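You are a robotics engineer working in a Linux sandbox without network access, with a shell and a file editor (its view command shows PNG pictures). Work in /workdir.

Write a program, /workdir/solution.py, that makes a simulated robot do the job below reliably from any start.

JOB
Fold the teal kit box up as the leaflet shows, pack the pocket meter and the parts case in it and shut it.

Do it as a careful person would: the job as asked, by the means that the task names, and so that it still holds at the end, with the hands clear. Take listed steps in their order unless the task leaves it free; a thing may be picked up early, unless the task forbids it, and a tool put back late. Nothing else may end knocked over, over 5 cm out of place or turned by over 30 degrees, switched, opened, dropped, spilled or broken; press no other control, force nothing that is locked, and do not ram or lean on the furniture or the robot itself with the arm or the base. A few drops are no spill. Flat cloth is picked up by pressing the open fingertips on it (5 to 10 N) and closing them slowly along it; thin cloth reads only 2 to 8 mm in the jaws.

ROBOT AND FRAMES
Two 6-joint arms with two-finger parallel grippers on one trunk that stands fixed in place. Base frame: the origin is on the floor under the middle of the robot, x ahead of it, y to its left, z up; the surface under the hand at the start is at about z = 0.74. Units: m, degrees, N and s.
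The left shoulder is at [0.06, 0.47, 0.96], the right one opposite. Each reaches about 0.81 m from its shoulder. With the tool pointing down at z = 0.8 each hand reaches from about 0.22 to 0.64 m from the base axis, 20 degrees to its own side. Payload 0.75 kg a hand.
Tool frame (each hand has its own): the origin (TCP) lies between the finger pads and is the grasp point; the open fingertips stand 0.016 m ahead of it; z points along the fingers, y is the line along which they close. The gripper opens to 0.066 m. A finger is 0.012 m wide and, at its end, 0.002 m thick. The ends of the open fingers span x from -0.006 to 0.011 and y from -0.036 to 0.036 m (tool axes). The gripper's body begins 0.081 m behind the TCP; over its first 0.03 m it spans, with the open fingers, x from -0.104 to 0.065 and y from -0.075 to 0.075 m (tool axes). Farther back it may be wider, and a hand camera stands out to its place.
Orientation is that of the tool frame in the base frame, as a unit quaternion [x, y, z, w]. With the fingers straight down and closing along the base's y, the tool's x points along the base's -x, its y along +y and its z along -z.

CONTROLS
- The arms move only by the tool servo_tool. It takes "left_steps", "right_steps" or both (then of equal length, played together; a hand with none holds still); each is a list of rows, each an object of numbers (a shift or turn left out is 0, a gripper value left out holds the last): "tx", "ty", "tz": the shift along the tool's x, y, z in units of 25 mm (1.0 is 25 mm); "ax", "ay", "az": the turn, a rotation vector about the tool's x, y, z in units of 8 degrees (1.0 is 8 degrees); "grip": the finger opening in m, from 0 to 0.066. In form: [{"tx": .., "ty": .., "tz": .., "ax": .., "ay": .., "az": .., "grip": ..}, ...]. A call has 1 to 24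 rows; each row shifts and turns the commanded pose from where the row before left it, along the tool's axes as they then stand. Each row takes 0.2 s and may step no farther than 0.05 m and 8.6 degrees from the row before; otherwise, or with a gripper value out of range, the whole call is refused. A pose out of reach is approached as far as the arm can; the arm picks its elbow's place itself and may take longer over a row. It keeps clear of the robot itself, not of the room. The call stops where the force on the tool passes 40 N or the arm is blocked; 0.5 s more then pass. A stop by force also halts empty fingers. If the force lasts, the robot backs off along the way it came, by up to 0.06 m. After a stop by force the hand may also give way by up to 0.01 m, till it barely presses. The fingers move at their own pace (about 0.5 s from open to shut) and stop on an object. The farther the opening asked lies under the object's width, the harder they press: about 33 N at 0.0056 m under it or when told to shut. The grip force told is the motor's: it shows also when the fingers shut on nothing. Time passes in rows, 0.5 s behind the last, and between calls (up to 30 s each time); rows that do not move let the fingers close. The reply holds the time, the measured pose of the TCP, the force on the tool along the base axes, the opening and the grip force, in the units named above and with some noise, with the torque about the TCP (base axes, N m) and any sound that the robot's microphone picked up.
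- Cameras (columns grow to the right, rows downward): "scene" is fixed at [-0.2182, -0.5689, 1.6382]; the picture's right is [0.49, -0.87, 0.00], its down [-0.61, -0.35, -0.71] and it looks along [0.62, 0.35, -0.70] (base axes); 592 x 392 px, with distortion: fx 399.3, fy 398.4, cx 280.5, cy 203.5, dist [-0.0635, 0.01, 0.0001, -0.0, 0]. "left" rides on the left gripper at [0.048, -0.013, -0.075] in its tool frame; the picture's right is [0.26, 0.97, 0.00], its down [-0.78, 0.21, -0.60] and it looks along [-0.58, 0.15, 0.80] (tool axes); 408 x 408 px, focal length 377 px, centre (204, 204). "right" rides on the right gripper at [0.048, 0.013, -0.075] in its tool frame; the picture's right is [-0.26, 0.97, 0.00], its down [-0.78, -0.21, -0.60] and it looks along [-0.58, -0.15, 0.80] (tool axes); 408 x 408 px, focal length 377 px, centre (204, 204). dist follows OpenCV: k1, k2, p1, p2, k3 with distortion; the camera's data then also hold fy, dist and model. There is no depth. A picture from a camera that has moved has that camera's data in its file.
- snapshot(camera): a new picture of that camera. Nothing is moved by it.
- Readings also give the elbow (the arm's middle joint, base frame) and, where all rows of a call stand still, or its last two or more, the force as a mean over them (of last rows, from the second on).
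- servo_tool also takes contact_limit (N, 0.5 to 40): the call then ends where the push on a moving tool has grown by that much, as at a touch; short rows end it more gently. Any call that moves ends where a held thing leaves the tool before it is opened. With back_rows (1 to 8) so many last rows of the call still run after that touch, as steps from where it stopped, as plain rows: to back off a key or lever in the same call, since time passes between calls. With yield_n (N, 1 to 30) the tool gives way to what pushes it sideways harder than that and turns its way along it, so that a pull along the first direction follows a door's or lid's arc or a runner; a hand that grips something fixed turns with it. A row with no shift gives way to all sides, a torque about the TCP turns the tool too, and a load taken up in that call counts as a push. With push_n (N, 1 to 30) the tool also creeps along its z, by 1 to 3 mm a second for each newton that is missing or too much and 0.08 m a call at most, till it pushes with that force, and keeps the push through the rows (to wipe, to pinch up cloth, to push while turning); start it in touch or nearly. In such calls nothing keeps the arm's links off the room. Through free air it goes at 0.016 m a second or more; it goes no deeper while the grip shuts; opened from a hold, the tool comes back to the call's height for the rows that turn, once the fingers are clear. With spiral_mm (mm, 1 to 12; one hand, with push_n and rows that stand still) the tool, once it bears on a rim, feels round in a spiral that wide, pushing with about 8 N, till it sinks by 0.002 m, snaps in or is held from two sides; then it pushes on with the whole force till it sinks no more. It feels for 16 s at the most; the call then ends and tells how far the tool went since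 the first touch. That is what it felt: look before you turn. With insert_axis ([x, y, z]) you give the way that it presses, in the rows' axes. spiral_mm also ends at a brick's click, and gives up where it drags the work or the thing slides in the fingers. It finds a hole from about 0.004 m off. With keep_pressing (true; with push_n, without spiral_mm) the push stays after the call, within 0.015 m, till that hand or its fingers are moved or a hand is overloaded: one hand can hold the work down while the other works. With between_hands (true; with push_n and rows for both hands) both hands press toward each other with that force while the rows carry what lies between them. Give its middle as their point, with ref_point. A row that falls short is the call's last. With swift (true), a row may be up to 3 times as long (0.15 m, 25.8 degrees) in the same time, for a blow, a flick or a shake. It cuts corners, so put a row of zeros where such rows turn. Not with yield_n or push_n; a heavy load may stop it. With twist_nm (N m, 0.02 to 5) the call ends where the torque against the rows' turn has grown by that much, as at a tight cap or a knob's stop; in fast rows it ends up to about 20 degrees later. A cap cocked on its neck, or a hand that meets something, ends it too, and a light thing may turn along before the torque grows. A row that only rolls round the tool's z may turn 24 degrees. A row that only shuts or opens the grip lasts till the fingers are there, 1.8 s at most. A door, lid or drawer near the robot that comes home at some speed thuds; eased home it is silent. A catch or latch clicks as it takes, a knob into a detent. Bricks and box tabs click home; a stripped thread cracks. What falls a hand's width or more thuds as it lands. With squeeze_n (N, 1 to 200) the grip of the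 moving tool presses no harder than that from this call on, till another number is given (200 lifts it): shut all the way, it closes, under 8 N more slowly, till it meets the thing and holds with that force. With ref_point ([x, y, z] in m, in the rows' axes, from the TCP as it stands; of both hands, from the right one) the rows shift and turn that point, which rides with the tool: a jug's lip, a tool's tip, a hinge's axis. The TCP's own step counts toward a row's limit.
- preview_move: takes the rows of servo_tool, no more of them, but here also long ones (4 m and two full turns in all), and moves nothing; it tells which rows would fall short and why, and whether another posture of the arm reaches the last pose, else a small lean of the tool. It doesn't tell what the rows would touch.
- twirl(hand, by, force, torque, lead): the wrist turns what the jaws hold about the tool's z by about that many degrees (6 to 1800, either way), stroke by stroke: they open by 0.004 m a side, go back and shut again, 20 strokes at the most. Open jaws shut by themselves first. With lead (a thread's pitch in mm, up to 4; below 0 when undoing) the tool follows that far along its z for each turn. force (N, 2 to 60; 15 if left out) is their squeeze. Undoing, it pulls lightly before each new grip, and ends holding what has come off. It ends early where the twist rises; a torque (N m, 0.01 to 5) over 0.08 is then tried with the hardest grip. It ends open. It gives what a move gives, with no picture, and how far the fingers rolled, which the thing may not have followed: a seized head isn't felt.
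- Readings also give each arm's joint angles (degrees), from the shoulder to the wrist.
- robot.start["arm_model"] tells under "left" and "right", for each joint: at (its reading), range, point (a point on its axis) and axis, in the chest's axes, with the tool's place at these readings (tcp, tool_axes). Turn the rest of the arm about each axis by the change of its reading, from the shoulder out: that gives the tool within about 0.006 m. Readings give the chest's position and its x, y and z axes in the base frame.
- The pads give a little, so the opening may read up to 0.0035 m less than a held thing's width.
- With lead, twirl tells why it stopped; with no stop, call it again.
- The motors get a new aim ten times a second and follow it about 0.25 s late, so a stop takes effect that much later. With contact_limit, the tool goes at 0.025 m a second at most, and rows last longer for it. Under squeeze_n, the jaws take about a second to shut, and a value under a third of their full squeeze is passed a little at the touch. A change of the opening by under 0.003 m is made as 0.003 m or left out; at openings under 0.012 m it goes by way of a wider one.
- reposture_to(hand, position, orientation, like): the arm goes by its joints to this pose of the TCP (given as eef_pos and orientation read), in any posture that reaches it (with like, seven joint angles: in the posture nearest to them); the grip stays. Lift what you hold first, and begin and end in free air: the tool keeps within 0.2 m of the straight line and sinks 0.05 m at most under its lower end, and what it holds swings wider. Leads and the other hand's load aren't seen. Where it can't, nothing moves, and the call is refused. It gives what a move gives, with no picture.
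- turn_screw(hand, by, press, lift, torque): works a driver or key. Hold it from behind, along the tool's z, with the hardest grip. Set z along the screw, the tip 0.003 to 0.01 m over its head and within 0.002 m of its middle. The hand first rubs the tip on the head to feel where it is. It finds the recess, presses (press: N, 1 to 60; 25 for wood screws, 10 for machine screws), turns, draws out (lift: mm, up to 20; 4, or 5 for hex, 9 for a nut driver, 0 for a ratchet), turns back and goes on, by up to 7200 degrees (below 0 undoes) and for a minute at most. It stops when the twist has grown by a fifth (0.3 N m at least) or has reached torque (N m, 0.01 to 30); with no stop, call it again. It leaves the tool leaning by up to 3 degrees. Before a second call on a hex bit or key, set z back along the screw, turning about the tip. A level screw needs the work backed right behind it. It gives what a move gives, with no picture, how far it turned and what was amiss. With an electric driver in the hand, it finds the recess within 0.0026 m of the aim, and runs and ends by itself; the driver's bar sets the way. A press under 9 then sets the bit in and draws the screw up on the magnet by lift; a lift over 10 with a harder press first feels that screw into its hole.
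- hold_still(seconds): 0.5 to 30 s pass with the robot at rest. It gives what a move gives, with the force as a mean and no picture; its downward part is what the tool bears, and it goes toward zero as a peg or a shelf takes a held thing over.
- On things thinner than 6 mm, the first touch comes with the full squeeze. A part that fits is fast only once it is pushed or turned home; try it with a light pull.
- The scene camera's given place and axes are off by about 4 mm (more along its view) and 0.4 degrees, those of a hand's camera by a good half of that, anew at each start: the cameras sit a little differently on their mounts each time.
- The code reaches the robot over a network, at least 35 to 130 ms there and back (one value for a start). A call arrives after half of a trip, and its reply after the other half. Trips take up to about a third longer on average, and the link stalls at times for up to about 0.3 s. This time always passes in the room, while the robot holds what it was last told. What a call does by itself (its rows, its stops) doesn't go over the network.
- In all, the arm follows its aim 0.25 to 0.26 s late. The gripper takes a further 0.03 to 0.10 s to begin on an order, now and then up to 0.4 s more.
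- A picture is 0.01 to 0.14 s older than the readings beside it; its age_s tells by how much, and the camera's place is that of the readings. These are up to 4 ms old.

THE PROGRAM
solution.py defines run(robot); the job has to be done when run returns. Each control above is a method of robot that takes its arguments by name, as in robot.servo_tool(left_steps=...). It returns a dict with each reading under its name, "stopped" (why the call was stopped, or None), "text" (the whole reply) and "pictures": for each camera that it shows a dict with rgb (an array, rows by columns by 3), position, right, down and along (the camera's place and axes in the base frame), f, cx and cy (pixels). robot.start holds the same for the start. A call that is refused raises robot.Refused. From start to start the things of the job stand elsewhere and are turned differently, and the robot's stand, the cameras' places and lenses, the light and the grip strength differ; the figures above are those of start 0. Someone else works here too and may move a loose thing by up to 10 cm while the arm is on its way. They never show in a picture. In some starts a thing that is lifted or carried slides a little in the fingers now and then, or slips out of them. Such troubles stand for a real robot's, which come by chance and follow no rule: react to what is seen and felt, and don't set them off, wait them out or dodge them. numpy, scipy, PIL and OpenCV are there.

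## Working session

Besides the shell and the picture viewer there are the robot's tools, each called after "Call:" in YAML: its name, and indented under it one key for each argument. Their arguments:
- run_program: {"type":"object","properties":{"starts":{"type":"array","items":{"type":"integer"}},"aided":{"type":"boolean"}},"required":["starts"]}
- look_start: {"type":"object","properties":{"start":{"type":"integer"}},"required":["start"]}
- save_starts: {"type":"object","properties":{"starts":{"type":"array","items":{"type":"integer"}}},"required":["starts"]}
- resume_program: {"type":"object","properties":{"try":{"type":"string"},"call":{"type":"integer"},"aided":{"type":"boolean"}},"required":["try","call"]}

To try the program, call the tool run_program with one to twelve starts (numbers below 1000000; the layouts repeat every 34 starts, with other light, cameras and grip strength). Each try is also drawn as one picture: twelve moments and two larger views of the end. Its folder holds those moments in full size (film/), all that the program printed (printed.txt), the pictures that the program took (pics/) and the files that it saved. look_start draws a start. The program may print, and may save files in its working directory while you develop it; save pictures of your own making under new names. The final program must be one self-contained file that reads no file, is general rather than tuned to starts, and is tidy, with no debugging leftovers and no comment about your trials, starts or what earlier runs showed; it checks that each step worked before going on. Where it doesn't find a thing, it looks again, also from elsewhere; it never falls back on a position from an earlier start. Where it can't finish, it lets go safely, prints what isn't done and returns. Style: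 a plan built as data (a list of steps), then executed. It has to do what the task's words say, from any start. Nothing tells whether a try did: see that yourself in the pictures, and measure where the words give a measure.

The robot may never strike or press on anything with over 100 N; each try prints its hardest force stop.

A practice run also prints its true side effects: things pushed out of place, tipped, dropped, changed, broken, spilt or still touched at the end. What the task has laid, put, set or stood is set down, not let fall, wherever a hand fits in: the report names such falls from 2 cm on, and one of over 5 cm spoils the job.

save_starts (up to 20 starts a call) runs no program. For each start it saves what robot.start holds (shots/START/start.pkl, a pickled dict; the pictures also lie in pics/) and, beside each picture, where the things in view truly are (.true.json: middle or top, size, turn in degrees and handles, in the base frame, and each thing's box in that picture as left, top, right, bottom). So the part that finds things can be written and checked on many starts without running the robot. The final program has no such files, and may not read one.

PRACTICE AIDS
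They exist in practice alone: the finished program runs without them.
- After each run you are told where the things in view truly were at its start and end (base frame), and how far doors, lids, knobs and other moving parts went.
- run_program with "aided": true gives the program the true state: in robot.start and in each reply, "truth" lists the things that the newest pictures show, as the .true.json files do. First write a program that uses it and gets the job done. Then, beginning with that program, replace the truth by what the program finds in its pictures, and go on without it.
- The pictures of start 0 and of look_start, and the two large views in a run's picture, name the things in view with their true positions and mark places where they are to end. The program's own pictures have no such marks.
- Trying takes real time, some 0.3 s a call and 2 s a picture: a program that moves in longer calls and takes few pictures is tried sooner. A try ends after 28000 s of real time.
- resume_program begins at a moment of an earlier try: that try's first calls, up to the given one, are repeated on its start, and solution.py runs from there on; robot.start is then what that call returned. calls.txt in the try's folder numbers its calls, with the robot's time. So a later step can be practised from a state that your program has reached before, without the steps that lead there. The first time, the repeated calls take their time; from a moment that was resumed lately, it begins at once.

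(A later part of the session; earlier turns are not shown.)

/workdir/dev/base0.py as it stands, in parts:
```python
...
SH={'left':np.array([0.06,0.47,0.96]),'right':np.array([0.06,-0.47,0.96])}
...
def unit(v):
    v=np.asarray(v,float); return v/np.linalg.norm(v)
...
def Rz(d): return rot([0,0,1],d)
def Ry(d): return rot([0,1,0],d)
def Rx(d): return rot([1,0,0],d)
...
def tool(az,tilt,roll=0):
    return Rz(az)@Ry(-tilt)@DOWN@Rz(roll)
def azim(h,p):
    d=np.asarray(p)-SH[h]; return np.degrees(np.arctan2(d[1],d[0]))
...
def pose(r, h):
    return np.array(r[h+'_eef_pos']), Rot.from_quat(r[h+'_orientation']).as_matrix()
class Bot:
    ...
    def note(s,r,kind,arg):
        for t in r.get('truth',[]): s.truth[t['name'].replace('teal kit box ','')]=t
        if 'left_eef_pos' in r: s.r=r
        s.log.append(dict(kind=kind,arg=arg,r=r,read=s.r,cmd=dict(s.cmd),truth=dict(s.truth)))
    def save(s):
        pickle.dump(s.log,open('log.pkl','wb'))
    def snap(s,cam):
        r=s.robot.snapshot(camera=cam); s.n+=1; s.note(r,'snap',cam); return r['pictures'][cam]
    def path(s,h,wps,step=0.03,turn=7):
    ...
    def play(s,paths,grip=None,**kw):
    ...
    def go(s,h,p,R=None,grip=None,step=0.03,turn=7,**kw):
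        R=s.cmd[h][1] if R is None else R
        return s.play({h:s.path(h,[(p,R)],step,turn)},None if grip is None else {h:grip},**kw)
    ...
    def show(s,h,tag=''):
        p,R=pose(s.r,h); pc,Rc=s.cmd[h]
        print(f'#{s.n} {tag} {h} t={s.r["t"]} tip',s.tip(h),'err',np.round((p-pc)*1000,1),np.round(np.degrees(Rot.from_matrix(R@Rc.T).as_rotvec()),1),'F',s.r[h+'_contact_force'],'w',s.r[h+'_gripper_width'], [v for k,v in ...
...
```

View /workdir/view/a.png

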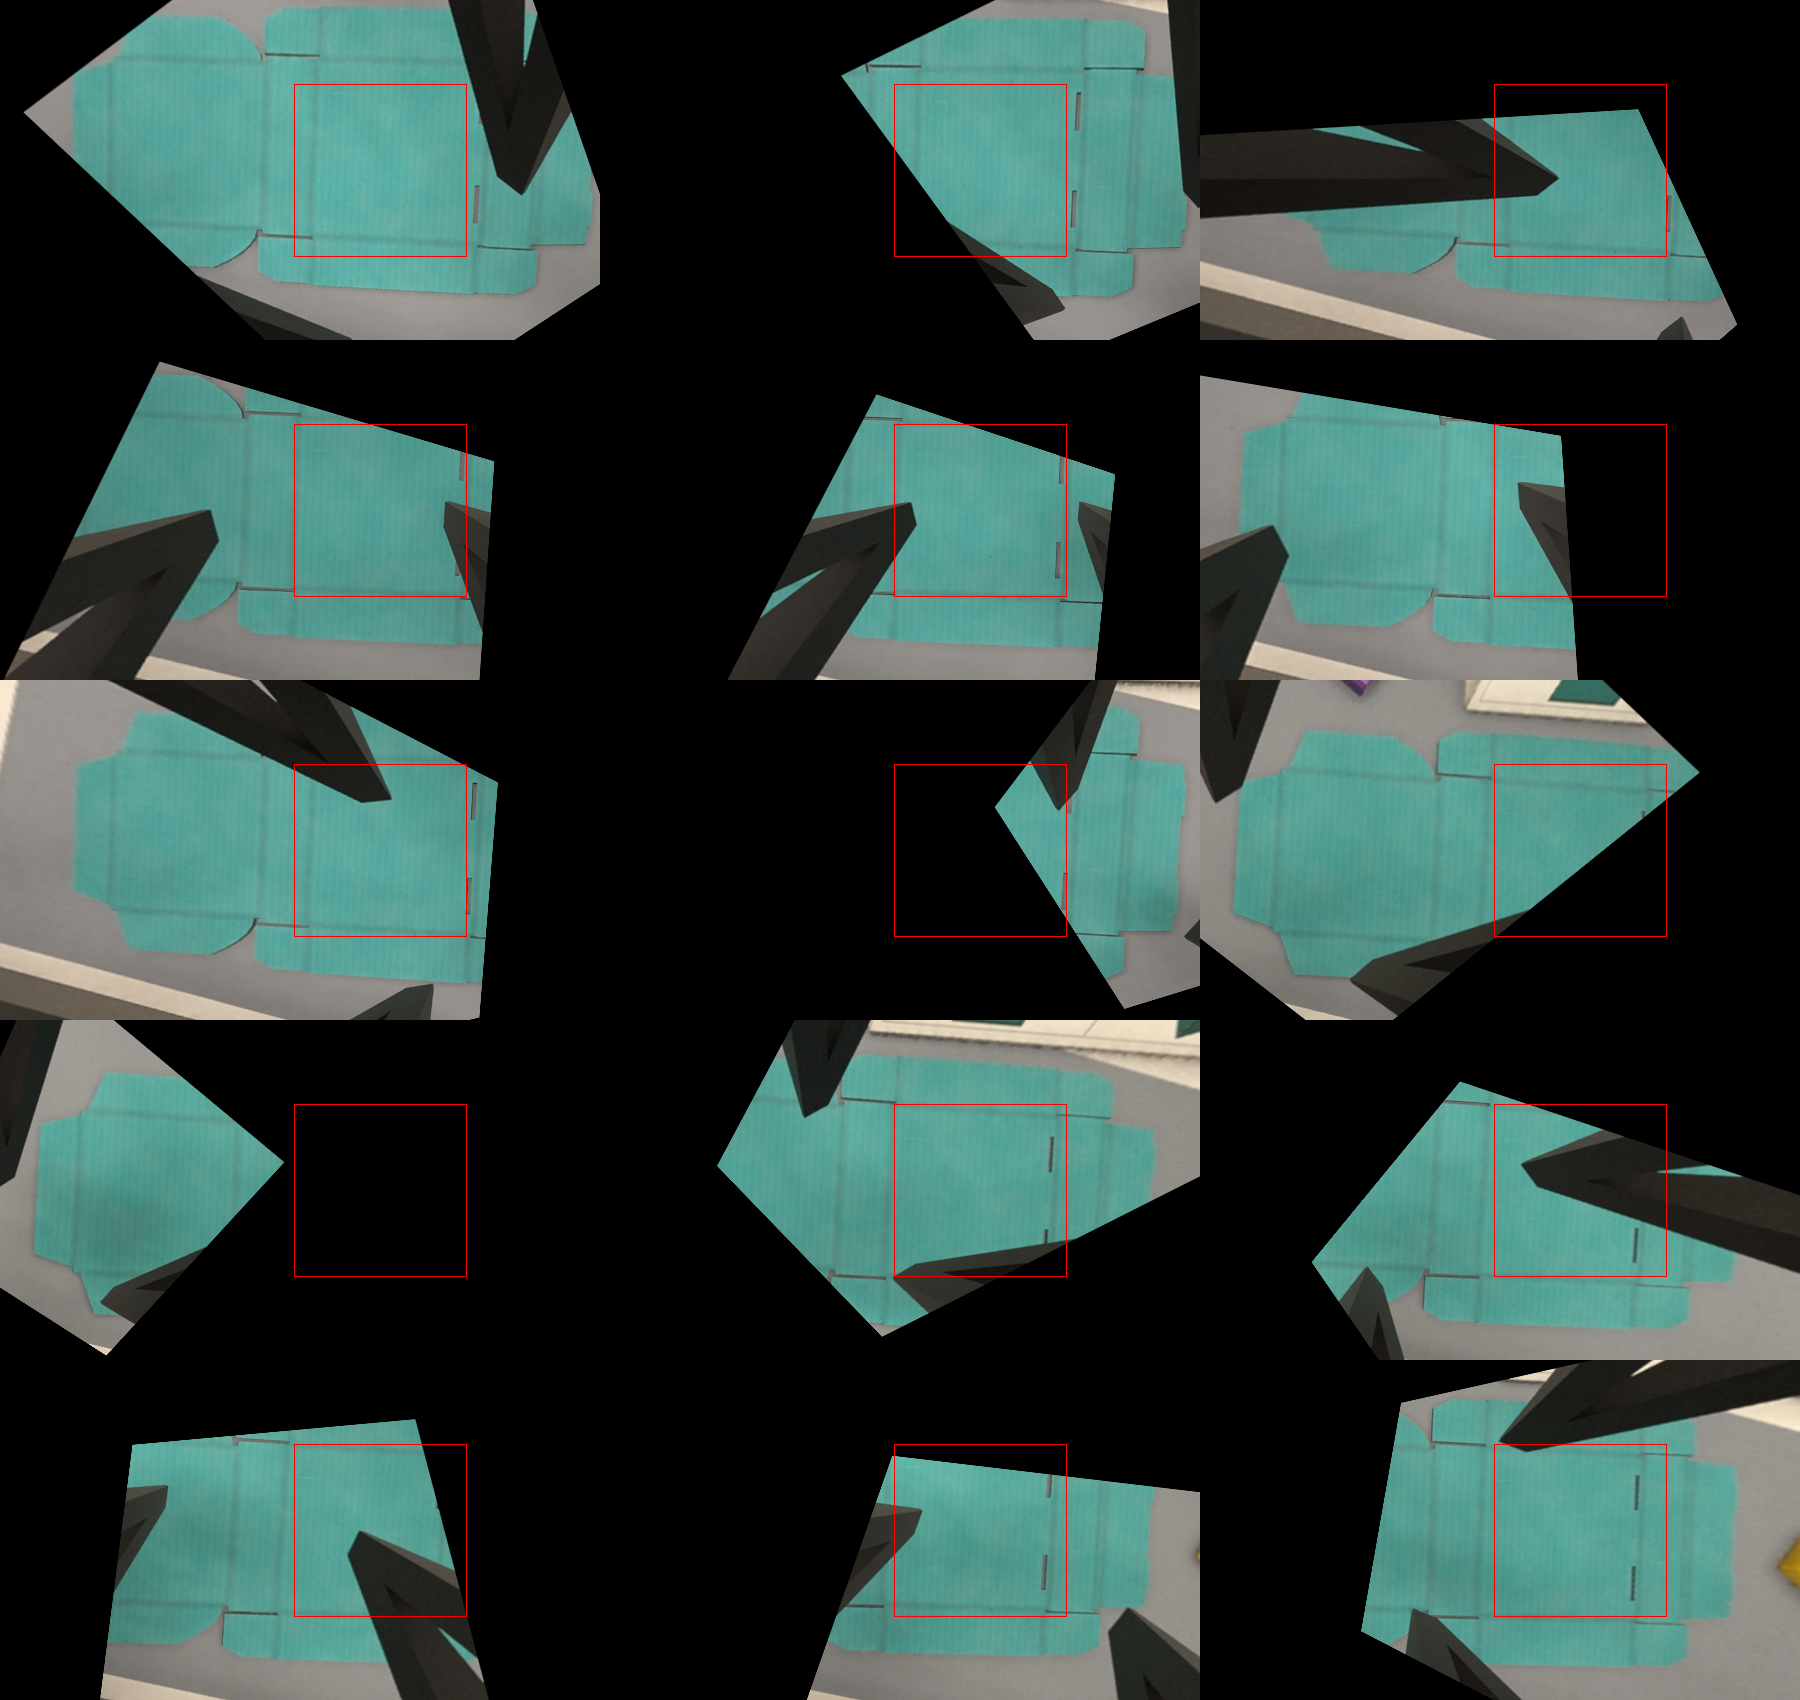

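```bash
cd /workdir; cat > dev/fit0.py <<'EOF'
exec(open('/workdir/dev/base0.py').read())
from scipy.ndimage import map_coordinates
from scipy.optimize import least_squares
# half outline (X>=0), from the front to the back, mm
HALF=[(0,191),(32,191),(32,194),(66,194),(66,191),(83,191),(83,143),None,(89,143),(123,143),(134.5,131),(135,83),(135,-83),(134.5,-124),(123,-136),(89,-136),None,(84,-139),(98,-143),(114,-156),(125,-174),(128,-186),(128,-272),(84,-295),None,(78,-301),(66,-337),(0,-337)]
SLOT=[(31,76.5),(67,76.5),(67,81),(31,81),(31,76.5)]
def segs():
    out=[]
    for pts,sg in ((HALF,1),(SLOT,-1)):
        for a,b in zip(pts[:-1],pts[1:]):
            if a is None or b is None: continue
            for m in (1,-1):
                A=np.array([a[0]*m,a[1]])/1000;Bp=np.array([b[0]*m,b[1]])/1000
                d=unit(Bp-A); n=np.array([-d[1],d[0]])*m
                out.append((A,Bp,n))
    return out
def samples(step=0.004):
    P=[];N=[]
    for A,Bp,n in segs():
        L=np.linalg.norm(Bp-A)
        if L<0.006: continue
        for t in np.linspace(0.002/L,1-0.002/L,max(2,int(L/step))):
            P.append([*(A+(Bp-A)*t),0.003]);N.append([*n,0])
    return np.array(P),np.array(N)
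def camR(cam):
    M=np.array([cam['right'],cam['down'],cam['along']]).T
    return Rot.from_matrix(M).as_matrix()
def proj(cam,pos,R,P):
    Q=(P-pos)@R
    return np.stack([cam['f']*Q[:,0]/Q[:,2]+cam['cx']-.5,cam['f']*Q[:,1]/Q[:,2]+cam['cy']-.5],1),Q[:,2]
def fitcam(cam,c,B,x0=None):
    rgb=cam['rgb'].astype('f4'); T=cv2.GaussianBlur(rgb[...,1]-rgb[...,0],(0,0),0.7); V=rgb.mean(2)
    dark=cv2.morphologyEx(((V<75)&(T<25)).astype('u1'),cv2.MORPH_OPEN,np.ones((7,7))); dark=cv2.dilate(dark,np.ones((9,9)))
    P,N=samples(); P=c+P@B.T; N=N@B.T
    pos0=np.array(cam['position']);R0=camR(cam); x=np.zeros(6) if x0 is None else x0
    def cp(x): return pos0+x[:3],Rot.from_rotvec(x[3:]).as_matrix()@R0
    for w in [40,30,20,12,8,5,4,3,3]:
        uv,z=proj(cam,*cp(x),P); n=proj(cam,*cp(x),P+N*0.001)[0]-uv
        t=proj(cam,*cp(x),P+np.cross(N,[0,0,1])*0.001)[0]-uv; t/=np.linalg.norm(t,axis=1)[:,None]
        n=n-t*(n*t).sum(1)[:,None]; n/=np.linalg.norm(n,axis=1)[:,None]
        s=np.arange(-w,w+.1,0.5); Q=uv[:,None]+n[:,None]*s[None,:,None]
        prof=map_coordinates(T,[Q[...,1],Q[...,0]],order=1,cval=np.nan)
        g=np.nan_to_num(prof[:,:-2]-prof[:,2:]); k=np.clip(g.argmax(1),1,g.shape[1]-2); i=np.arange(len(k))
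        a,b_,c_=g[i,k-1],g[i,k],g[i,k+1]; d=s[k+1]+0.5*np.clip(0.5*(a-c_)/np.minimum(a-2*b_+c_,-1e-6),-1,1)
        E=uv+n*d[:,None]
        ok=(z>0.02)&(b_>10)&(map_coordinates(dark,[E[:,1],E[:,0]],order=0,cval=1)==0)
        f=lambda x: np.r_[((proj(cam,*cp(x),P[ok])[0]-E[ok])*n[ok]).sum(1),x[:3]/0.01,x[3:]/0.1]
        r=least_squares(f,x,loss='cauchy',f_scale=w/5); x=r.x
    return x,cp(x),ok.sum(),np.median(abs(r.fun))
if __name__=='__main__':
    log=pickle.load(open('runs/004_start0/log.pkl','rb'))
    c=np.array([0.4136,-0.004,0.74]);B=Rz(-10.9)
    acc=[];res=[]
    for e in [e for e in log if e['kind']=='snap'][:15]:
        h=e['arg'];cam=e['r']['pictures'][h]
        x,(pos,R),n,md=fitcam(cam,c,B)
        p,Rt=pose(e['read'],h); dR=Rot.from_rotvec(x[3:]).as_matrix()
        ptrue=pos+dR@(p-cam['position'])
        print(h,n,round(md,2),'dtcp',np.round((ptrue-p)*1000,1),'rot',np.round(np.degrees(x[3:]),1),'rot tool',np.round(np.degrees(x[3:])@Rt,1),e['read'][h+'_joint angles'])
        xs,ys=np.meshgrid(np.arange(-0.36,0.22,0.0003333),np.arange(0.15,-0.15,-0.0003333))
        P=c+ys[...,None]*B[:,0]+xs[...,None]*B[:,1]+[0,0,0.003]
        uv,z=proj(cam,pos,R,P.reshape(-1,3)); uv=uv.reshape(*xs.shape,2).astype('f4')
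        o=cv2.remap(cam['rgb'][...,::-1],uv[...,0],uv[...,1],cv2.INTER_CUBIC).astype('f4')
        dark=cv2.dilate(cv2.morphologyEx(((o.mean(2)<75)&(o[...,1]-o[...,2]<25)).astype('u1'),cv2.MORPH_OPEN,np.ones((25,25))),np.ones((15,15)))
        w=((1-dark)*(o.sum(2)>0)/z.reshape(xs.shape)**4).astype('f4')
        acc=[o*w[...,None],w] if not acc else [acc[0]+o*w[...,None],acc[1]+w]
    o=(acc[0]/(acc[1][...,None]+1e-9)); o=np.clip((o-100)*1.8+128,0,255).astype('u1')
    for A,Bp,n in segs():
        if A[0]>=0 and Bp[0]>=0: cv2.line(o,(int((A[1]+.36)*3000),int((.15-A[0])*3000)),(int((Bp[1]+.36)*3000),int((.15-Bp[0])*3000)),(0,0,255),1)
    cv2.imwrite('view/a.png',o)
EOF
python3 dev/fit0.py
```

```text
left 239 0.41 dtcp [-1.6  4.9 -2.8] rot [-2.3  2.8 -3.2] rot tool [ 2.9 -0.5  3.8] [59.1, 21.2, 0.0, 76.1, 0.0, 92.7, 0.4]
left 146 0.37 dtcp [ 1.  -1.7  8. ] rot [-1.8  3.7 -3.4] rot tool [3.3 1.2 4. ] [48.2, 21.1, 0.0, 92.2, 0.0, 76.4, 0.0]
left 130 0.51 dtcp [-5.1 -1.8 -9.2] rot [-2.7  0.4 -3.8] rot tool [-1.7 -2.6  3.4] [49.6, 19.1, 0.0, 93.8, -0.4, 58.8, -89.4]
left 110 0.29 dtcp [8.7 7.5 8.8] rot [ 0.4  1.  -2.8] rot tool [-0.8 -1.9  2.2] [49.7, 21.4, 0.0, 86.5, -0.3, 42.4, -139.5]
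left 93 0.2 dtcp [3.3 0.  3.3] rot [-0.3 -0.1 -2.1] rot tool [-1.1 -0.5  1.7] [47.3, 25.3, 0.0, 98.2, 0.4, 26.0, -140.5]
left 135 0.53 dtcp [29.3 -6.6 20.6] rot [ 3.4  3.  -6. ] rot tool [-0.2 -6.   4.5] [57.4, 34.3, 0.0, 67.1, -0.4, 43.5, -139.8]
left 176 0.34 dtcp [-2.9 -3.8 -6.5] rot [-2.   0.5 -3.3] rot tool [ 0.  -2.5  3. ] [49.8, 19.2, 0.0, 93.6, -0.5, 58.1, -60.0]
left 113 0.22 dtcp [-2.1 -6.2  3.5] rot [ 1.3  2.  -3.2] rot tool [-2.1  1.5  3. ] [49.5, 19.0, 0.0, 93.7, 0.1, 58.6, 79.6]
right 178 0.62 dtcp [-22.4  18.1  -5.1] rot [-1.1 -4.8 -3.5] rot tool [ 3.3 -2.8  4.2] [42.1, -5.8, 0.0, 113.4, -1.1, 83.3, 0.9]
right 80 0.12 dtcp [-9.8  7.8  4.4] rot [ 1.3 -2.7 -2.6] rot tool [-0.4 -2.9  2.7] [36.8, 10.0, 0.0, 115.7, -0.9, 74.0, 0.6]
right 137 0.31 dtcp [-1.3 -3.  -0.8] rot [ 2.6  0.5 -2.6] rot tool [-2.1 -1.6  2.6] [49.9, 16.2, 0.0, 96.7, -1.1, 68.4, 0.6]
right 122 0.31 dtcp [-13.5  11.7 -14.6] rot [ 3.6 -0.8 -4.2] rot tool [ 2.9 -1.5  4.5] [42.3, 9.8, 0.0, 108.2, -1.6, 53.9, -88.8]
right 79 0.54 dtcp [-20.4   1.5 -31.2] rot [ 6.5  2.4 -7.3] rot tool [ 3.1 -0.   9.6] [38.7, 6.1, 0.0, 118.2, -2.6, 27.6, -138.2]
right 148 0.23 dtcp [-7.3 -2.6  2.9] rot [ 3.3  0.3 -2.7] rot tool [2.  1.3 3.6] [51.1, 20.0, 0.0, 90.3, -2.0, 40.7, -138.8]
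right 189 0.43 dtcp [2.  8.5 2. ] rot [ 1.9  0.2 -1.7] rot tool [ 0.3 -1.6  1.9] [42.4, 9.9, 0.0, 108.2, -1.7, 53.5, -59.4]
```

View /workdir/view/a.png

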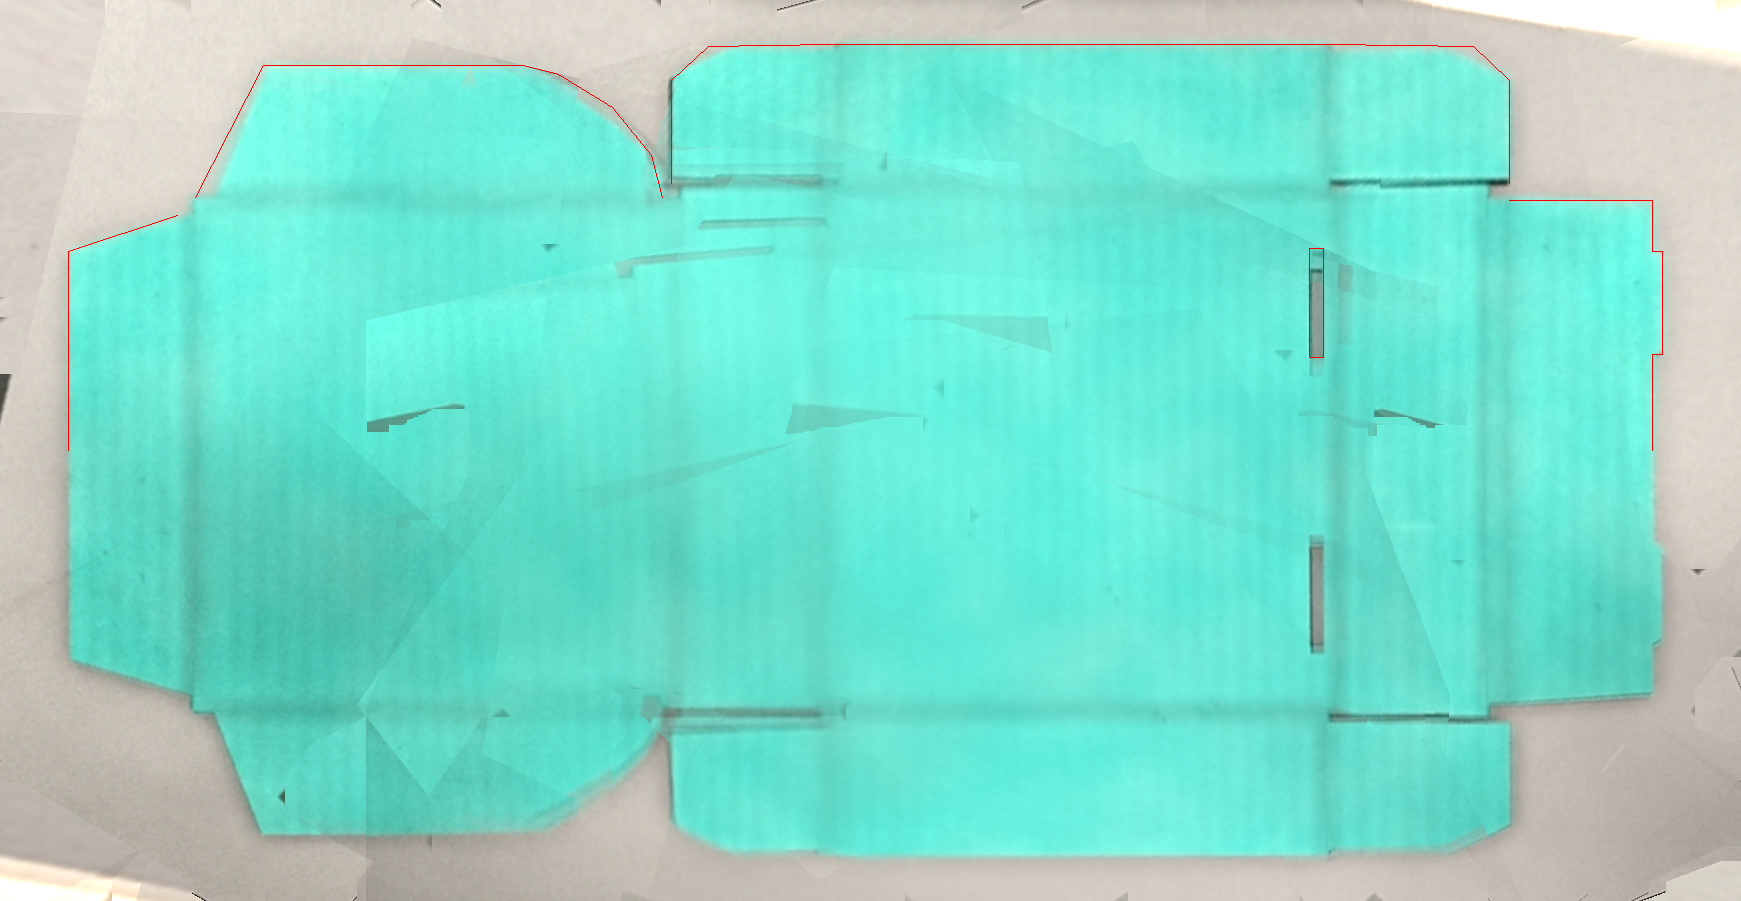

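```bash
cd /workdir; cat > dev/an2.py <<'EOF'
exec(open('/workdir/dev/base0.py').read())
import json,collections
acc=collections.defaultdict(list)
for s in range(20):
    th={}
    for c in ['scene','left','right']:
        for t in json.load(open(f'shots/{s}/pics/000_{c}.true.json'))['things']: th[t['name'].replace('teal kit box ','')]=t
    c=np.array(th['teal kit box']['centre'])
    yaws=[th['teal kit box']['yaw']]
    if 'front wall' in th and 'lid' in th:
        d=np.array(th['front wall']['centre'])-th['lid']['centre']; yaws=[np.degrees(np.arctan2(d[1],d[0]))+90]
    B=Rz(yaws[0]-180)
    for k,t in th.items():
        if 'pivot' in t:
            acc[k].append(np.r_[(np.array(t['pivot'])-c)@B,(np.array(t['centre'])-c)@B,(np.array(t.get('handles',[c])[0])-c)@B])
        if k=='inside': acc[k].append((np.array(t['top'])-c)@B)
for k,v in sorted(acc.items()): print(k,len(v),np.round(np.mean(v,0)*1000,1))
EOF
python3 dev/an2.py
```

```text
back wall 20 [   0.   -86.6    0.    -0.  -111.2   -0.1    0.     0.     0. ]
front wall 19 [ -0.   86.6   0.    0.  111.3   0.    0.    0.    0. ]
inner wall 19 [ -0.2 142.4  -0.1   0.1 166.6  -0.1  -0.1 182.7  -0.2]
inside 18 [ 0.1 -1.6  1.8]
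left back ear 16 [ 111.8  -83.1    0.   110.9 -110.7    0.   101.1 -131.8    0. ]
left front ear 16 [111.7  83.4   0.  111.  112.6   0.1 101.  135.4   0.1]
left lid wing 13 [  82.1 -217.2    0.1  101.  -220.5    0.1  115.  -231.7    0.1]
left side 12 [ 86.6   0.    0.  111.2   0.1   0.    0.    0.    0. ]
lid 19 [   0.  -135.6   -0.2    0.1 -217.3    0.1    0.     0.     0. ]
lid flap 13 [  -0.1 -298.7    0.2   -0.  -318.7   -0.1   -0.1 -331.6   -0.1]
right back ear 17 [-111.7  -83.3   -0.1 -111.  -110.7   -0.1 -106.8 -131.7   -0.1]
right front ear 17 [-111.9   83.3    0.  -110.9  112.3    0.1 -106.8  135.2    0.1]
right lid wing 16 [ -82.  -217.3    0.1 -101.  -220.6    0.1 -114.9 -231.7    0.1]
right side 18 [ -86.4    0.1    0.  -111.2   -0.1    0.     0.     0.     0. ]
wall top 20 [ -0.1 135.7  -0.1  -0.1 139.2  -0.1   0.    0.    0. ]
```

```bash
cd /workdir; cat > dev/fit1.py <<'EOF'
src=open('/workdir/dev/fit0.py').read().split("if __name__")[0]
exec(src)
HALF=[(0,191),(32,191),(32,194),(65,194),(65,191),(81,191),(84.5,143),None,(90,143),(125,143),(133.5,124),(135,83),(135,-83),(133.5,-118),(124,-136),(91,-136),None,(86,-140),(106,-153),(121,-171),(128,-192),(128,-273),(87,-289),None,(82,-300),(69,-338),(0,-338)]
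SLOT=[(30,77.5),(67,77.5),(67,82),(30,82),(30,77.5)]
CRE=[((86.5,-83),(86.5,83)),((0,86.5),(85,86.5)),((0,-86.5),(85,-86.5)),((0,-135.6),(80,-135.6)),((0,-298.7),(80,-298.7)),((82,-145),(82,-290)),((92,83.3),(132,83.3)),((92,-83.3),(132,-83.3))]
V0=np.array([v for v in HALF+SLOT[:-1] if v is not None],float)/1000
idx=[];k=0
for v in HALF: idx.append(None if v is None else k); k+=v is not None
pairs=[(a,b) for a,b in zip(idx[:-1],idx[1:]) if a is not None and b is not None]+[(k+i,k+(i+1)%4) for i in range(4)]
S=[]
for a,b in pairs:
    L=np.linalg.norm(V0[a]-V0[b])
    if L<0.006: continue
    for t in np.linspace(0.002/L,1-0.002/L,max(2,int(L/0.003))):
        for m in (1,-1): S.append((a,b,t,m))
S=np.array(S);ia,ib=S[:,0].astype(int),S[:,1].astype(int)
CP=[];CN=[]
for a,b in CRE:
    a=np.array(a)/1000;b=np.array(b)/1000;d=unit(b-a)
    for t in np.linspace(0.05,.95,int(np.linalg.norm(b-a)/0.005)):
        for m in (1,-1):
            p=a+(b-a)*t;CP.append([p[0]*m,p[1],0.003]);CN.append([-d[1]*m,d[0],0])
CP=np.array(CP);CN=np.array(CN)
def pts(V):
    P=V[ia]+(V[ib]-V[ia])*S[:,2:3]; d=V[ib]-V[ia]; d/=np.linalg.norm(d,axis=1)[:,None]
    P=np.c_[P[:,0]*S[:,3],P[:,1],np.full(len(P),0.003)];N=np.c_[-d[:,1]*S[:,3],d[:,0],0*d[:,0]]
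    return np.r_[P,CP],np.r_[N,CN]
isC=np.r_[np.zeros(len(S),bool),np.ones(len(CP),bool)]
log=pickle.load(open('runs/004_start0/log.pkl','rb'))
c=np.array([0.4136,-0.004,0.74]);B=Rz(-10.9)
ents=[e for e in log if e['kind']=='snap'][:15]
cams=[e['r']['pictures'][e['arg']] for e in ents]
X=np.array([[0,0,0,*np.radians([-1,1.5,-3] if e['arg']=='left' else [2.5,-1,-2.6])] for e in ents]); 
for i,(e,cam) in enumerate(zip(ents,cams)):
    p,_=pose(e['read'],e['arg']); X[i,:3]=np.cross(X[i,3:],cam['position']-p)
R0=[camR(k) for k in cams]
def cp(i,x): return cams[i]['position']+x[:3],Rot.from_rotvec(x[3:]).as_matrix()@R0[i]
def match(i,x,V,w):
    cam=cams[i];rgb=cam['rgb'].astype('f4'); T=cv2.GaussianBlur(rgb[...,1]-rgb[...,0],(0,0),0.7); Vv=rgb.mean(2)
    dark=cv2.dilate(cv2.morphologyEx(((Vv<75)&(T<25)).astype('u1'),cv2.MORPH_OPEN,np.ones((7,7))),np.ones((9,9)))
    P,N=pts(V);P=c+P@B.T;N=N@B.T
    uv,z=proj(cam,*cp(i,x),P); n=proj(cam,*cp(i,x),P+N*0.001)[0]-uv
    t=proj(cam,*cp(i,x),P+np.cross(N,[0,0,1])*0.001)[0]-uv; t/=np.linalg.norm(t,axis=1)[:,None]
    n=n-t*(n*t).sum(1)[:,None]; n/=np.linalg.norm(n,axis=1)[:,None]
    s=np.arange(-w,w+.1,0.5); Q=uv[:,None]+n[:,None]*s[None,:,None]
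    prof=map_coordinates(T,[Q[...,1],Q[...,0]],order=1,cval=np.nan)
    g=np.nan_to_num(prof[:,:-2]-prof[:,2:])
    G=cv2.GaussianBlur(rgb[...,1],(0,0),1.5)
    f=lambda o:np.mean([map_coordinates(G,[(Q+n[:,None]*o+t[:,None]*a)[...,1],(Q+n[:,None]*o+t[:,None]*a)[...,0]],order=1,cval=np.nan) for a in(-4,0,4)],0)
    rid=np.nan_to_num(np.minimum(f(6),f(-6))*0+0.5*(f(6)+f(-6))-f(0))[:,1:-1]*3
    g=np.where(isC[:,None],rid,g)
    k=np.clip(g.argmax(1),1,g.shape[1]-2); j=np.arange(len(k))
    a,b_,c_=g[j,k-1],g[j,k],g[j,k+1]; d=s[k+1]+0.5*np.clip(0.5*(a-c_)/np.minimum(a-2*b_+c_,-1e-6),-1,1)
    E=uv+n*d[:,None]
    ok=(z>0.02)&(b_>10)&(map_coordinates(dark,[E[:,1],E[:,0]],order=0,cval=1)==0)&(abs(d)<w-1)
    return ok,E[ok],n[ok]
V=V0.copy()
def res(i,x,V,M):
    ok,E,n=M;P=c+pts(V)[0][ok]@B.T
    return np.r_[((proj(cams[i],*cp(i,x),P)[0]-E)*n).sum(1)*np.where(isC[ok],0.5,1),x[:3]/0.02,x[3:]/0.1]
for w in [20,15,10,8,6,5]:
    for i in range(15):
        M=match(i,X[i],V,w); X[i]=least_squares(lambda x:res(i,x,V,M),X[i],loss='cauchy',f_scale=w/5).x
for w in [6,5,4,4,3]:
    Ms=[match(i,X[i],V,w) for i in range(15)]
    def f(u):
        Vv=u[90:].reshape(-1,2)
        return np.concatenate([res(i,u[i*6:i*6+6],Vv,Ms[i]) for i in range(15)]+[(Vv-V0).ravel()/0.003])
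    r=least_squares(f,np.r_[X.ravel(),V.ravel()],loss='cauchy',f_scale=w/6,max_nfev=8); X=r.x[:90].reshape(15,6);V=r.x[90:].reshape(-1,2)
    print(w,np.median(abs(r.fun)))
print([tuple(map(float,v)) for v in np.round(V*1000,1)])
acc=[]
for i,e in enumerate(ents):
        h=e['arg'];cam=cams[i];x=X[i];pos,R=cp(i,x)
        p,Rt=pose(e['read'],h); dR=Rot.from_rotvec(x[3:]).as_matrix()
        ptrue=pos+dR@(p-cam['position'])
        print(h,Ms[i][0].sum(),'dtcp',np.round((ptrue-p)*1000,1),'rot',np.round(np.degrees(x[3:]),1),'rot tool',np.round(np.degrees(x[3:])@Rt,1),e['read'][h+'_joint angles'])
        xs,ys=np.meshgrid(np.arange(-0.36,0.22,0.0003333),np.arange(0.15,-0.15,-0.0003333))
        P=c+ys[...,None]*B[:,0]+xs[...,None]*B[:,1]+[0,0,0.003]
        uv,z=proj(cam,pos,R,P.reshape(-1,3)); uv=uv.reshape(*xs.shape,2).astype('f4')
        o=cv2.remap(cam['rgb'][...,::-1],uv[...,0],uv[...,1],cv2.INTER_CUBIC).astype('f4')
        dark=cv2.dilate(cv2.morphologyEx(((o.mean(2)<75)&(o[...,1]-o[...,2]<25)).astype('u1'),cv2.MORPH_OPEN,np.ones((25,25))),np.ones((15,15)))
        w=((1-dark)*(o.sum(2)>0)/z.reshape(xs.shape)**4).astype('f4')
        acc=[o*w[...,None],w] if not acc else [acc[0]+o*w[...,None],acc[1]+w]
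o=(acc[0]/(acc[1][...,None]+1e-9)); o=np.clip((o-100)*1.5+110,0,255).astype('u1')
for a,b in pairs: cv2.line(o,(int((V[a][1]+.36)*3000),int((.15-V[a][0])*3000)),(int((V[b][1]+.36)*3000),int((.15-V[b][0])*3000)),(0,0,255),1)
cv2.imwrite('view/a.png',o)
pickle.dump((X,V),open('dev/fit1.pkl','wb'))
EOF
time python3 dev/fit1.py
```

```text
6 0.26297798351134527
5 0.15553225633697484
4 0.12404726678363606
4 0.1236465523577511
3 0.11651974028212728
[(0.0, 189.0), (32.0, 189.4), (32.0, 192.2), (65.0, 192.0), (65.0, 189.2), (80.8, 189.0), (83.7, 143.0), (90.0, 142.9), (123.5, 142.8), (132.9, 123.9), (135.4, 67.1), (135.3, -66.0), (132.9, -120.9), (123.4, -139.7), (91.0, -139.7), (85.5, -141.2), (100.8, -150.7), (114.3, -169.7), (122.9, -187.3), (122.8, -275.7), (87.3, -290.0), (76.8, -299.9), (65.3, -339.1), (-0.0, -339.1), (30.0, 77.4), (67.0, 77.4), (67.0, 82.0), (30.0, 82.0)]
left 601 dtcp [-1.   0.4  0.8] rot [-1.8  3.1 -3.5] rot tool [2.9 0.1 4. ] [59.1, 21.2, 0.0, 76.1, 0.0, 92.7, 0.4]
left 304 dtcp [-0.5 -1.9  1.5] rot [-2.1  2.7 -3.2] rot tool [2.9 0.3 3.7] [48.2, 21.1, 0.0, 92.2, 0.0, 76.4, 0.0]
left 289 dtcp [-1.  -2.1  0.1] rot [-1.5  1.3 -2.9] rot tool [-0.2 -2.4  2.6] [49.6, 19.1, 0.0, 93.8, -0.4, 58.8, -89.4]
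left 331 dtcp [-0.3  1.3  0.4] rot [-0.2  0.5 -2.4] rot tool [-1.1 -1.1  1.8] [49.7, 21.4, 0.0, 86.5, -0.3, 42.4, -139.5]
left 235 dtcp [1.7 0.7 1.5] rot [-0.2 -0.1 -2.1] rot tool [-1.  -0.5  1.8] [47.3, 25.3, 0.0, 98.2, 0.4, 26.0, -140.5]
left 344 dtcp [1.3 3.2 0.5] rot [-0.2  0.  -2.7] rot tool [-1.4 -1.   2.1] [57.4, 34.3, 0.0, 67.1, -0.4, 43.5, -139.8]
left 522 dtcp [ 0.3 -2.7  1. ] rot [-1.3  1.  -3.3] rot tool [ 0.7 -2.   3. ] [49.8, 19.2, 0.0, 93.6, -0.5, 58.1, -60.0]
left 174 dtcp [-0.4  1.1  0.3] rot [-0.9  1.8 -3.3] rot tool [-0.1  2.5  3. ] [49.5, 19.0, 0.0, 93.7, 0.1, 58.6, 79.6]
right 452 dtcp [-0.6  1.5 -0.1] rot [ 1.9 -0.5 -3. ] rot tool [-1.6 -1.5  2.8] [42.1, -5.8, 0.0, 113.4, -1.1, 83.3, 0.9]
right 215 dtcp [-1.2  3.4  0.5] rot [ 1.7 -0.8 -2.7] rot tool [-1.7 -1.6  2.3] [36.8, 10.0, 0.0, 115.7, -0.9, 74.0, 0.6]
right 324 dtcp [-2.1  2.7 -0.4] rot [ 1.9  0.2 -2.9] rot tool [-1.4 -1.3  2.9] [49.9, 16.2, 0.0, 96.7, -1.1, 68.4, 0.6]
right 315 dtcp [-3.4  5.3  1.4] rot [ 1.9  0.1 -3.1] rot tool [ 1.1 -1.   3.3] [42.3, 9.8, 0.0, 108.2, -1.6, 53.9, -88.8]
right 270 dtcp [-3.   3.7  2.5] rot [ 2.1  0.5 -3. ] rot tool [0.8 0.5 3.5] [38.7, 6.1, 0.0, 118.2, -2.6, 27.6, -138.2]
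right 267 dtcp [-4.1  2.4  3.1] rot [ 2.5  1.  -2.4] rot tool [1.5 0.4 3.2] [51.1, 20.0, 0.0, 90.3, -2.0, 40.7, -138.8]
right 435 dtcp [-1.8  5.9  1.5] rot [ 2.  -0.2 -2.1] rot tool [ 0.8 -1.6  2.3] [42.4, 9.9, 0.0, 108.2, -1.7, 53.5, -59.4]
real	0m27.558s
user	0m34.292s
sys	0m1.313s
```

View /workdir/view/a.png

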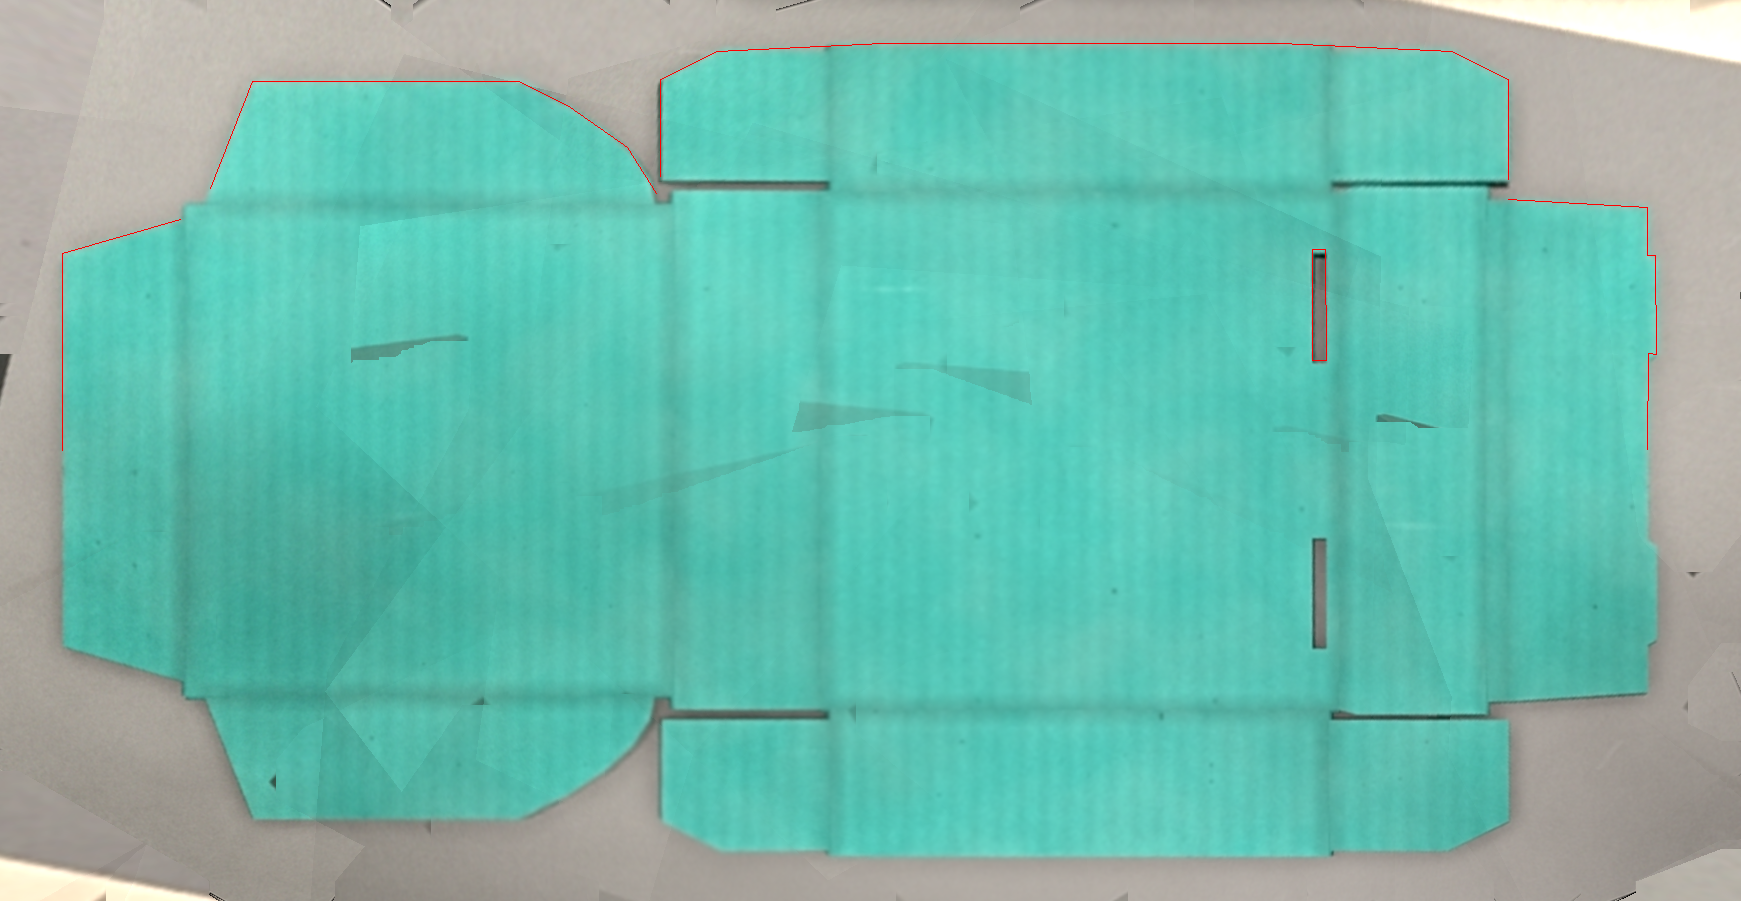

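```bash
cd /workdir; cat >> dev/base0.py <<'EOF'
def fk(h,q):
    s=-1 if h=='left' else 1
    q1,q2,_,q4,q5,q6,q7=q
    A=Rz(s*q1); o1=SH[h]; U=A@Ry(q2); el=o1+U@np.array([0.06,0,0.3]); F=A@Ry(q2+q4-90); w=el+F[:,0]*0.3
    G=F@Rx(s*q5)@Ry(q6); T=G@Rx(s*q7); p=w+0.2*G[:,0]
    R=np.array([-T[:,2]*-1*-1,T[:,1],T[:,0]]).T
    axes=np.array([[0,0,s],A[:,1],A[:,1],s*F[:,0],G[:,1],s*G[:,0]]); pts=np.array([o1,o1,el,w,w,w])
    return p,R,axes,pts
EOF
cat > dev/an3.py <<'EOF'
exec(open('/workdir/dev/fit0.py').read().split("if __name__")[0])
log=pickle.load(open('runs/004_start0/log.pkl','rb'))
X,V=pickle.load(open('dev/fit1.pkl','rb'))
ents=[e for e in log if e['kind']=='snap'][:15]
for h in SH:
    A=[];y=[];A2=[];y2=[]
    for e,x in zip(ents,X):
        if e['arg']!=h: continue
        cam=e['r']['pictures'][h]; p,R=pose(e['read'],h)
        pp,RR,ax,pts=fk(h,e['read'][h+'_joint angles'])
        print(np.round((pp-p)*1000,1),np.round(np.degrees(Rot.from_matrix(RR@R.T).as_rotvec()),2),(cam['position']-p)@R, np.degrees(Rot.from_matrix(R.T@camR(cam)).as_rotvec()))
        d=cam['position']+x[:3]+Rot.from_rotvec(x[3:]).as_matrix()@(p-cam['position'])-p
        A.append(np.c_[ax.T,R[:,:2]*0.1]);y.append(np.degrees(x[3:]))
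        A2.append(np.c_[np.cross(ax,p-pts).T,R]);y2.append(d*1000)
    A=np.vstack(A);y=np.concatenate(y);s=np.linalg.solve(A.T@A+0.01*np.eye(8),A.T@y);print(h,s,np.round((A@s-y).reshape(-1,3),2))
    A=np.vstack(A2);y=np.concatenate(y2);s=np.linalg.solve(A.T@A+0.001*np.eye(9),A.T@y);print(h,np.degrees(s[:6]/1000),s[6:],np.round((A@s-y).reshape(-1,3),2))
EOF
python3 dev/an3.py
cat > dev/exp.py <<'EOF'
def run(robot):
    b=Bot(robot)
    try: body(b)
    finally: b.save()
def body(b):
    rng=np.random.default_rng(1)
    for h,p in (('left',[0.32,0.30,0.98]),('right',[0.32,-0.30,0.98])):
        R=tool(azim(h,p),10)
        r=b.robot.reposture_to(hand=h,position=p,orientation=list(map(float,Rot.from_matrix(R).as_quat()))); b.cmd[h]=(np.array(p),R); b.note(r,'repost',h); b.show(h)
    for k in range(12):
        far='left' if k%2 else 'right'
        cen={}
        for h in SH:
            sg=1 if h=='left' else -1
            p=np.array([rng.uniform(0.30,0.42),sg*(rng.uniform(-0.08,0.1) if h==far else rng.uniform(0.26,0.34)),rng.uniform(0.83,0.88)])
            d=np.linalg.norm((p-SH[h])[:2])
            cen[h]=(p,tool(azim(h,p),np.clip((d-0.45)*150,0,40)+rng.uniform(0,10))@Rx(rng.uniform(-15,15))@Rz(rng.uniform(-90,90)))
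        near='left' if far=='right' else 'right'
        b.go(near,*cen[near]); b.go(far,*cen[far]); b.snap(far)
        for i in range(5):
            b.play({h:b.path(h,[(cen[h][0]+rng.uniform(-1,1,3)*[0.03,0.03,0.025],cen[h][1]@Rot.from_rotvec(rng.uniform(-1,1,3)*0.12).as_matrix())],0.012,4) for h in SH})
        b.snap(far)
EOF
cat dev/base0.py dev/exp.py > solution.py
```

```text
[ 0.   0.3 -0.3] [ 0.06  0.05 -0.01] [ 0.0478 -0.0126 -0.0755] [-31.1934 -23.932   72.5818]
[ 0.4 -0.  -0.3] [-0.05  0.05 -0.11] [ 0.0478 -0.0118 -0.0752] [-31.1177 -23.9982  72.4416]
[ 0.8 -0.  -0.1] [-0.08 -0.1  -0.01] [ 0.0479 -0.0129 -0.0755] [-31.1708 -24.0031  72.513 ]
[ 0.1 -0.5 -0.1] [ 0.   -0.08 -0.1 ] [ 0.0478 -0.0123 -0.0753] [-31.0973 -24.047   72.5903]
[ 0.6 -0.3 -0.7] [-0.05 -0.06  0.  ] [ 0.0473 -0.0126 -0.0753] [-31.1137 -23.9899  72.5705]
[ 0.3 -0.4  0.1] [ 0.01 -0.15 -0.12] [ 0.0481 -0.0118 -0.0755] [-31.1177 -24.1026  72.5548]
[ 0.1 -0.4  0. ] [ 0.02  0.03 -0.02] [ 0.0477 -0.0127 -0.0753] [-31.0209 -23.9753  72.3866]
[ 0.2 -0.9  0.2] [-0.09 -0.02 -0.08] [ 0.0477 -0.0131 -0.0757] [-31.2578 -24.0216  72.3993]
left [-0.7081 -0.0424 -0.0424  2.9086  0.1479 -4.9259 -2.1985  0.6831] [[ 0.07 -0.   -0.34]
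 [ 0.01 -0.2   0.15]
 [ 0.14  0.02 -0.1 ]
 [-0.2  -0.2  -0.36]
 [ 0.1   0.06  0.1 ]
 [ 0.06 -0.   -0.1 ]
 [ 0.1   0.31  0.33]
 [-0.15 -0.16  0.31]]
left [-0.8304 -0.1023 -0.253   2.416   0.6051  0.0429] [-1.4135  1.0379  0.9838] [[ 0.07 -1.16  0.27]
 [-0.03  0.6  -0.59]
 [-0.15  0.38  0.96]
 [ 0.37 -0.57  0.13]
 [ 0.04  0.92 -1.1 ]
 [-0.24 -1.93  0.17]
 [-0.47  1.14  0.07]
 [ 0.43  0.51  0.51]]
[-0.1  0.4 -0.3] [0.02 0.12 0.11] [ 0.0469  0.0123 -0.0742] [-25.7887 -33.332  100.7215]
[ 0.4  0.6 -0. ] [ 0.1  -0.12  0.02] [ 0.0467  0.0122 -0.0743] [-25.804  -33.4541 100.7959]
[ 0.   0.5 -0.3] [0.1  0.1  0.02] [ 0.0468  0.0119 -0.0746] [-25.8538 -33.3859 100.8589]
[0.7 0.7 0.1] [ 0.09 -0.13 -0.01] [ 0.0486  0.0119 -0.0743] [-25.6477 -33.5493 100.7015]
[0.7 0.6 0.3] [ 0.02 -0.12  0.07] [ 0.0483  0.013  -0.0743] [-25.6212 -33.4732 100.7674]
[0.3 0.5 0.6] [ 0.06 -0.23  0.14] [ 0.0484  0.0133 -0.0746] [-25.5472 -33.3621 100.7988]
[ 0.3  0.4 -0.5] [-0.14 -0.09  0.16] [ 0.048   0.0119 -0.0743] [-25.6633 -33.4651 100.868 ]
right [-0.6525 -0.4292 -0.4292  1.3437 -0.475   1.5798 -0.7902 -1.3485] [[-0.08  0.1   0.42]
 [-0.25  0.03 -0.24]
 [ 0.09 -0.17  0.15]
 [ 0.16  0.03  0.29]
 [ 0.15 -0.22  0.18]
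 [-0.22 -0.13 -0.1 ]
 [ 0.1   0.27 -0.69]]
right [ 0.1556 -0.6291  0.302   0.9692 -0.2769  0.0343] [-1.7299 -1.1817  1.5331] [[-0.84  1.01 -0.23]
 [ 0.21 -0.53 -0.71]
 [ 0.74  0.43  1.85]
 [ 0.46 -0.41  0.13]
 [-0.08 -0.11 -0.83]
 [-0.46  1.04 -0.47]
 [ 0.01 -1.21  0.16]]
```

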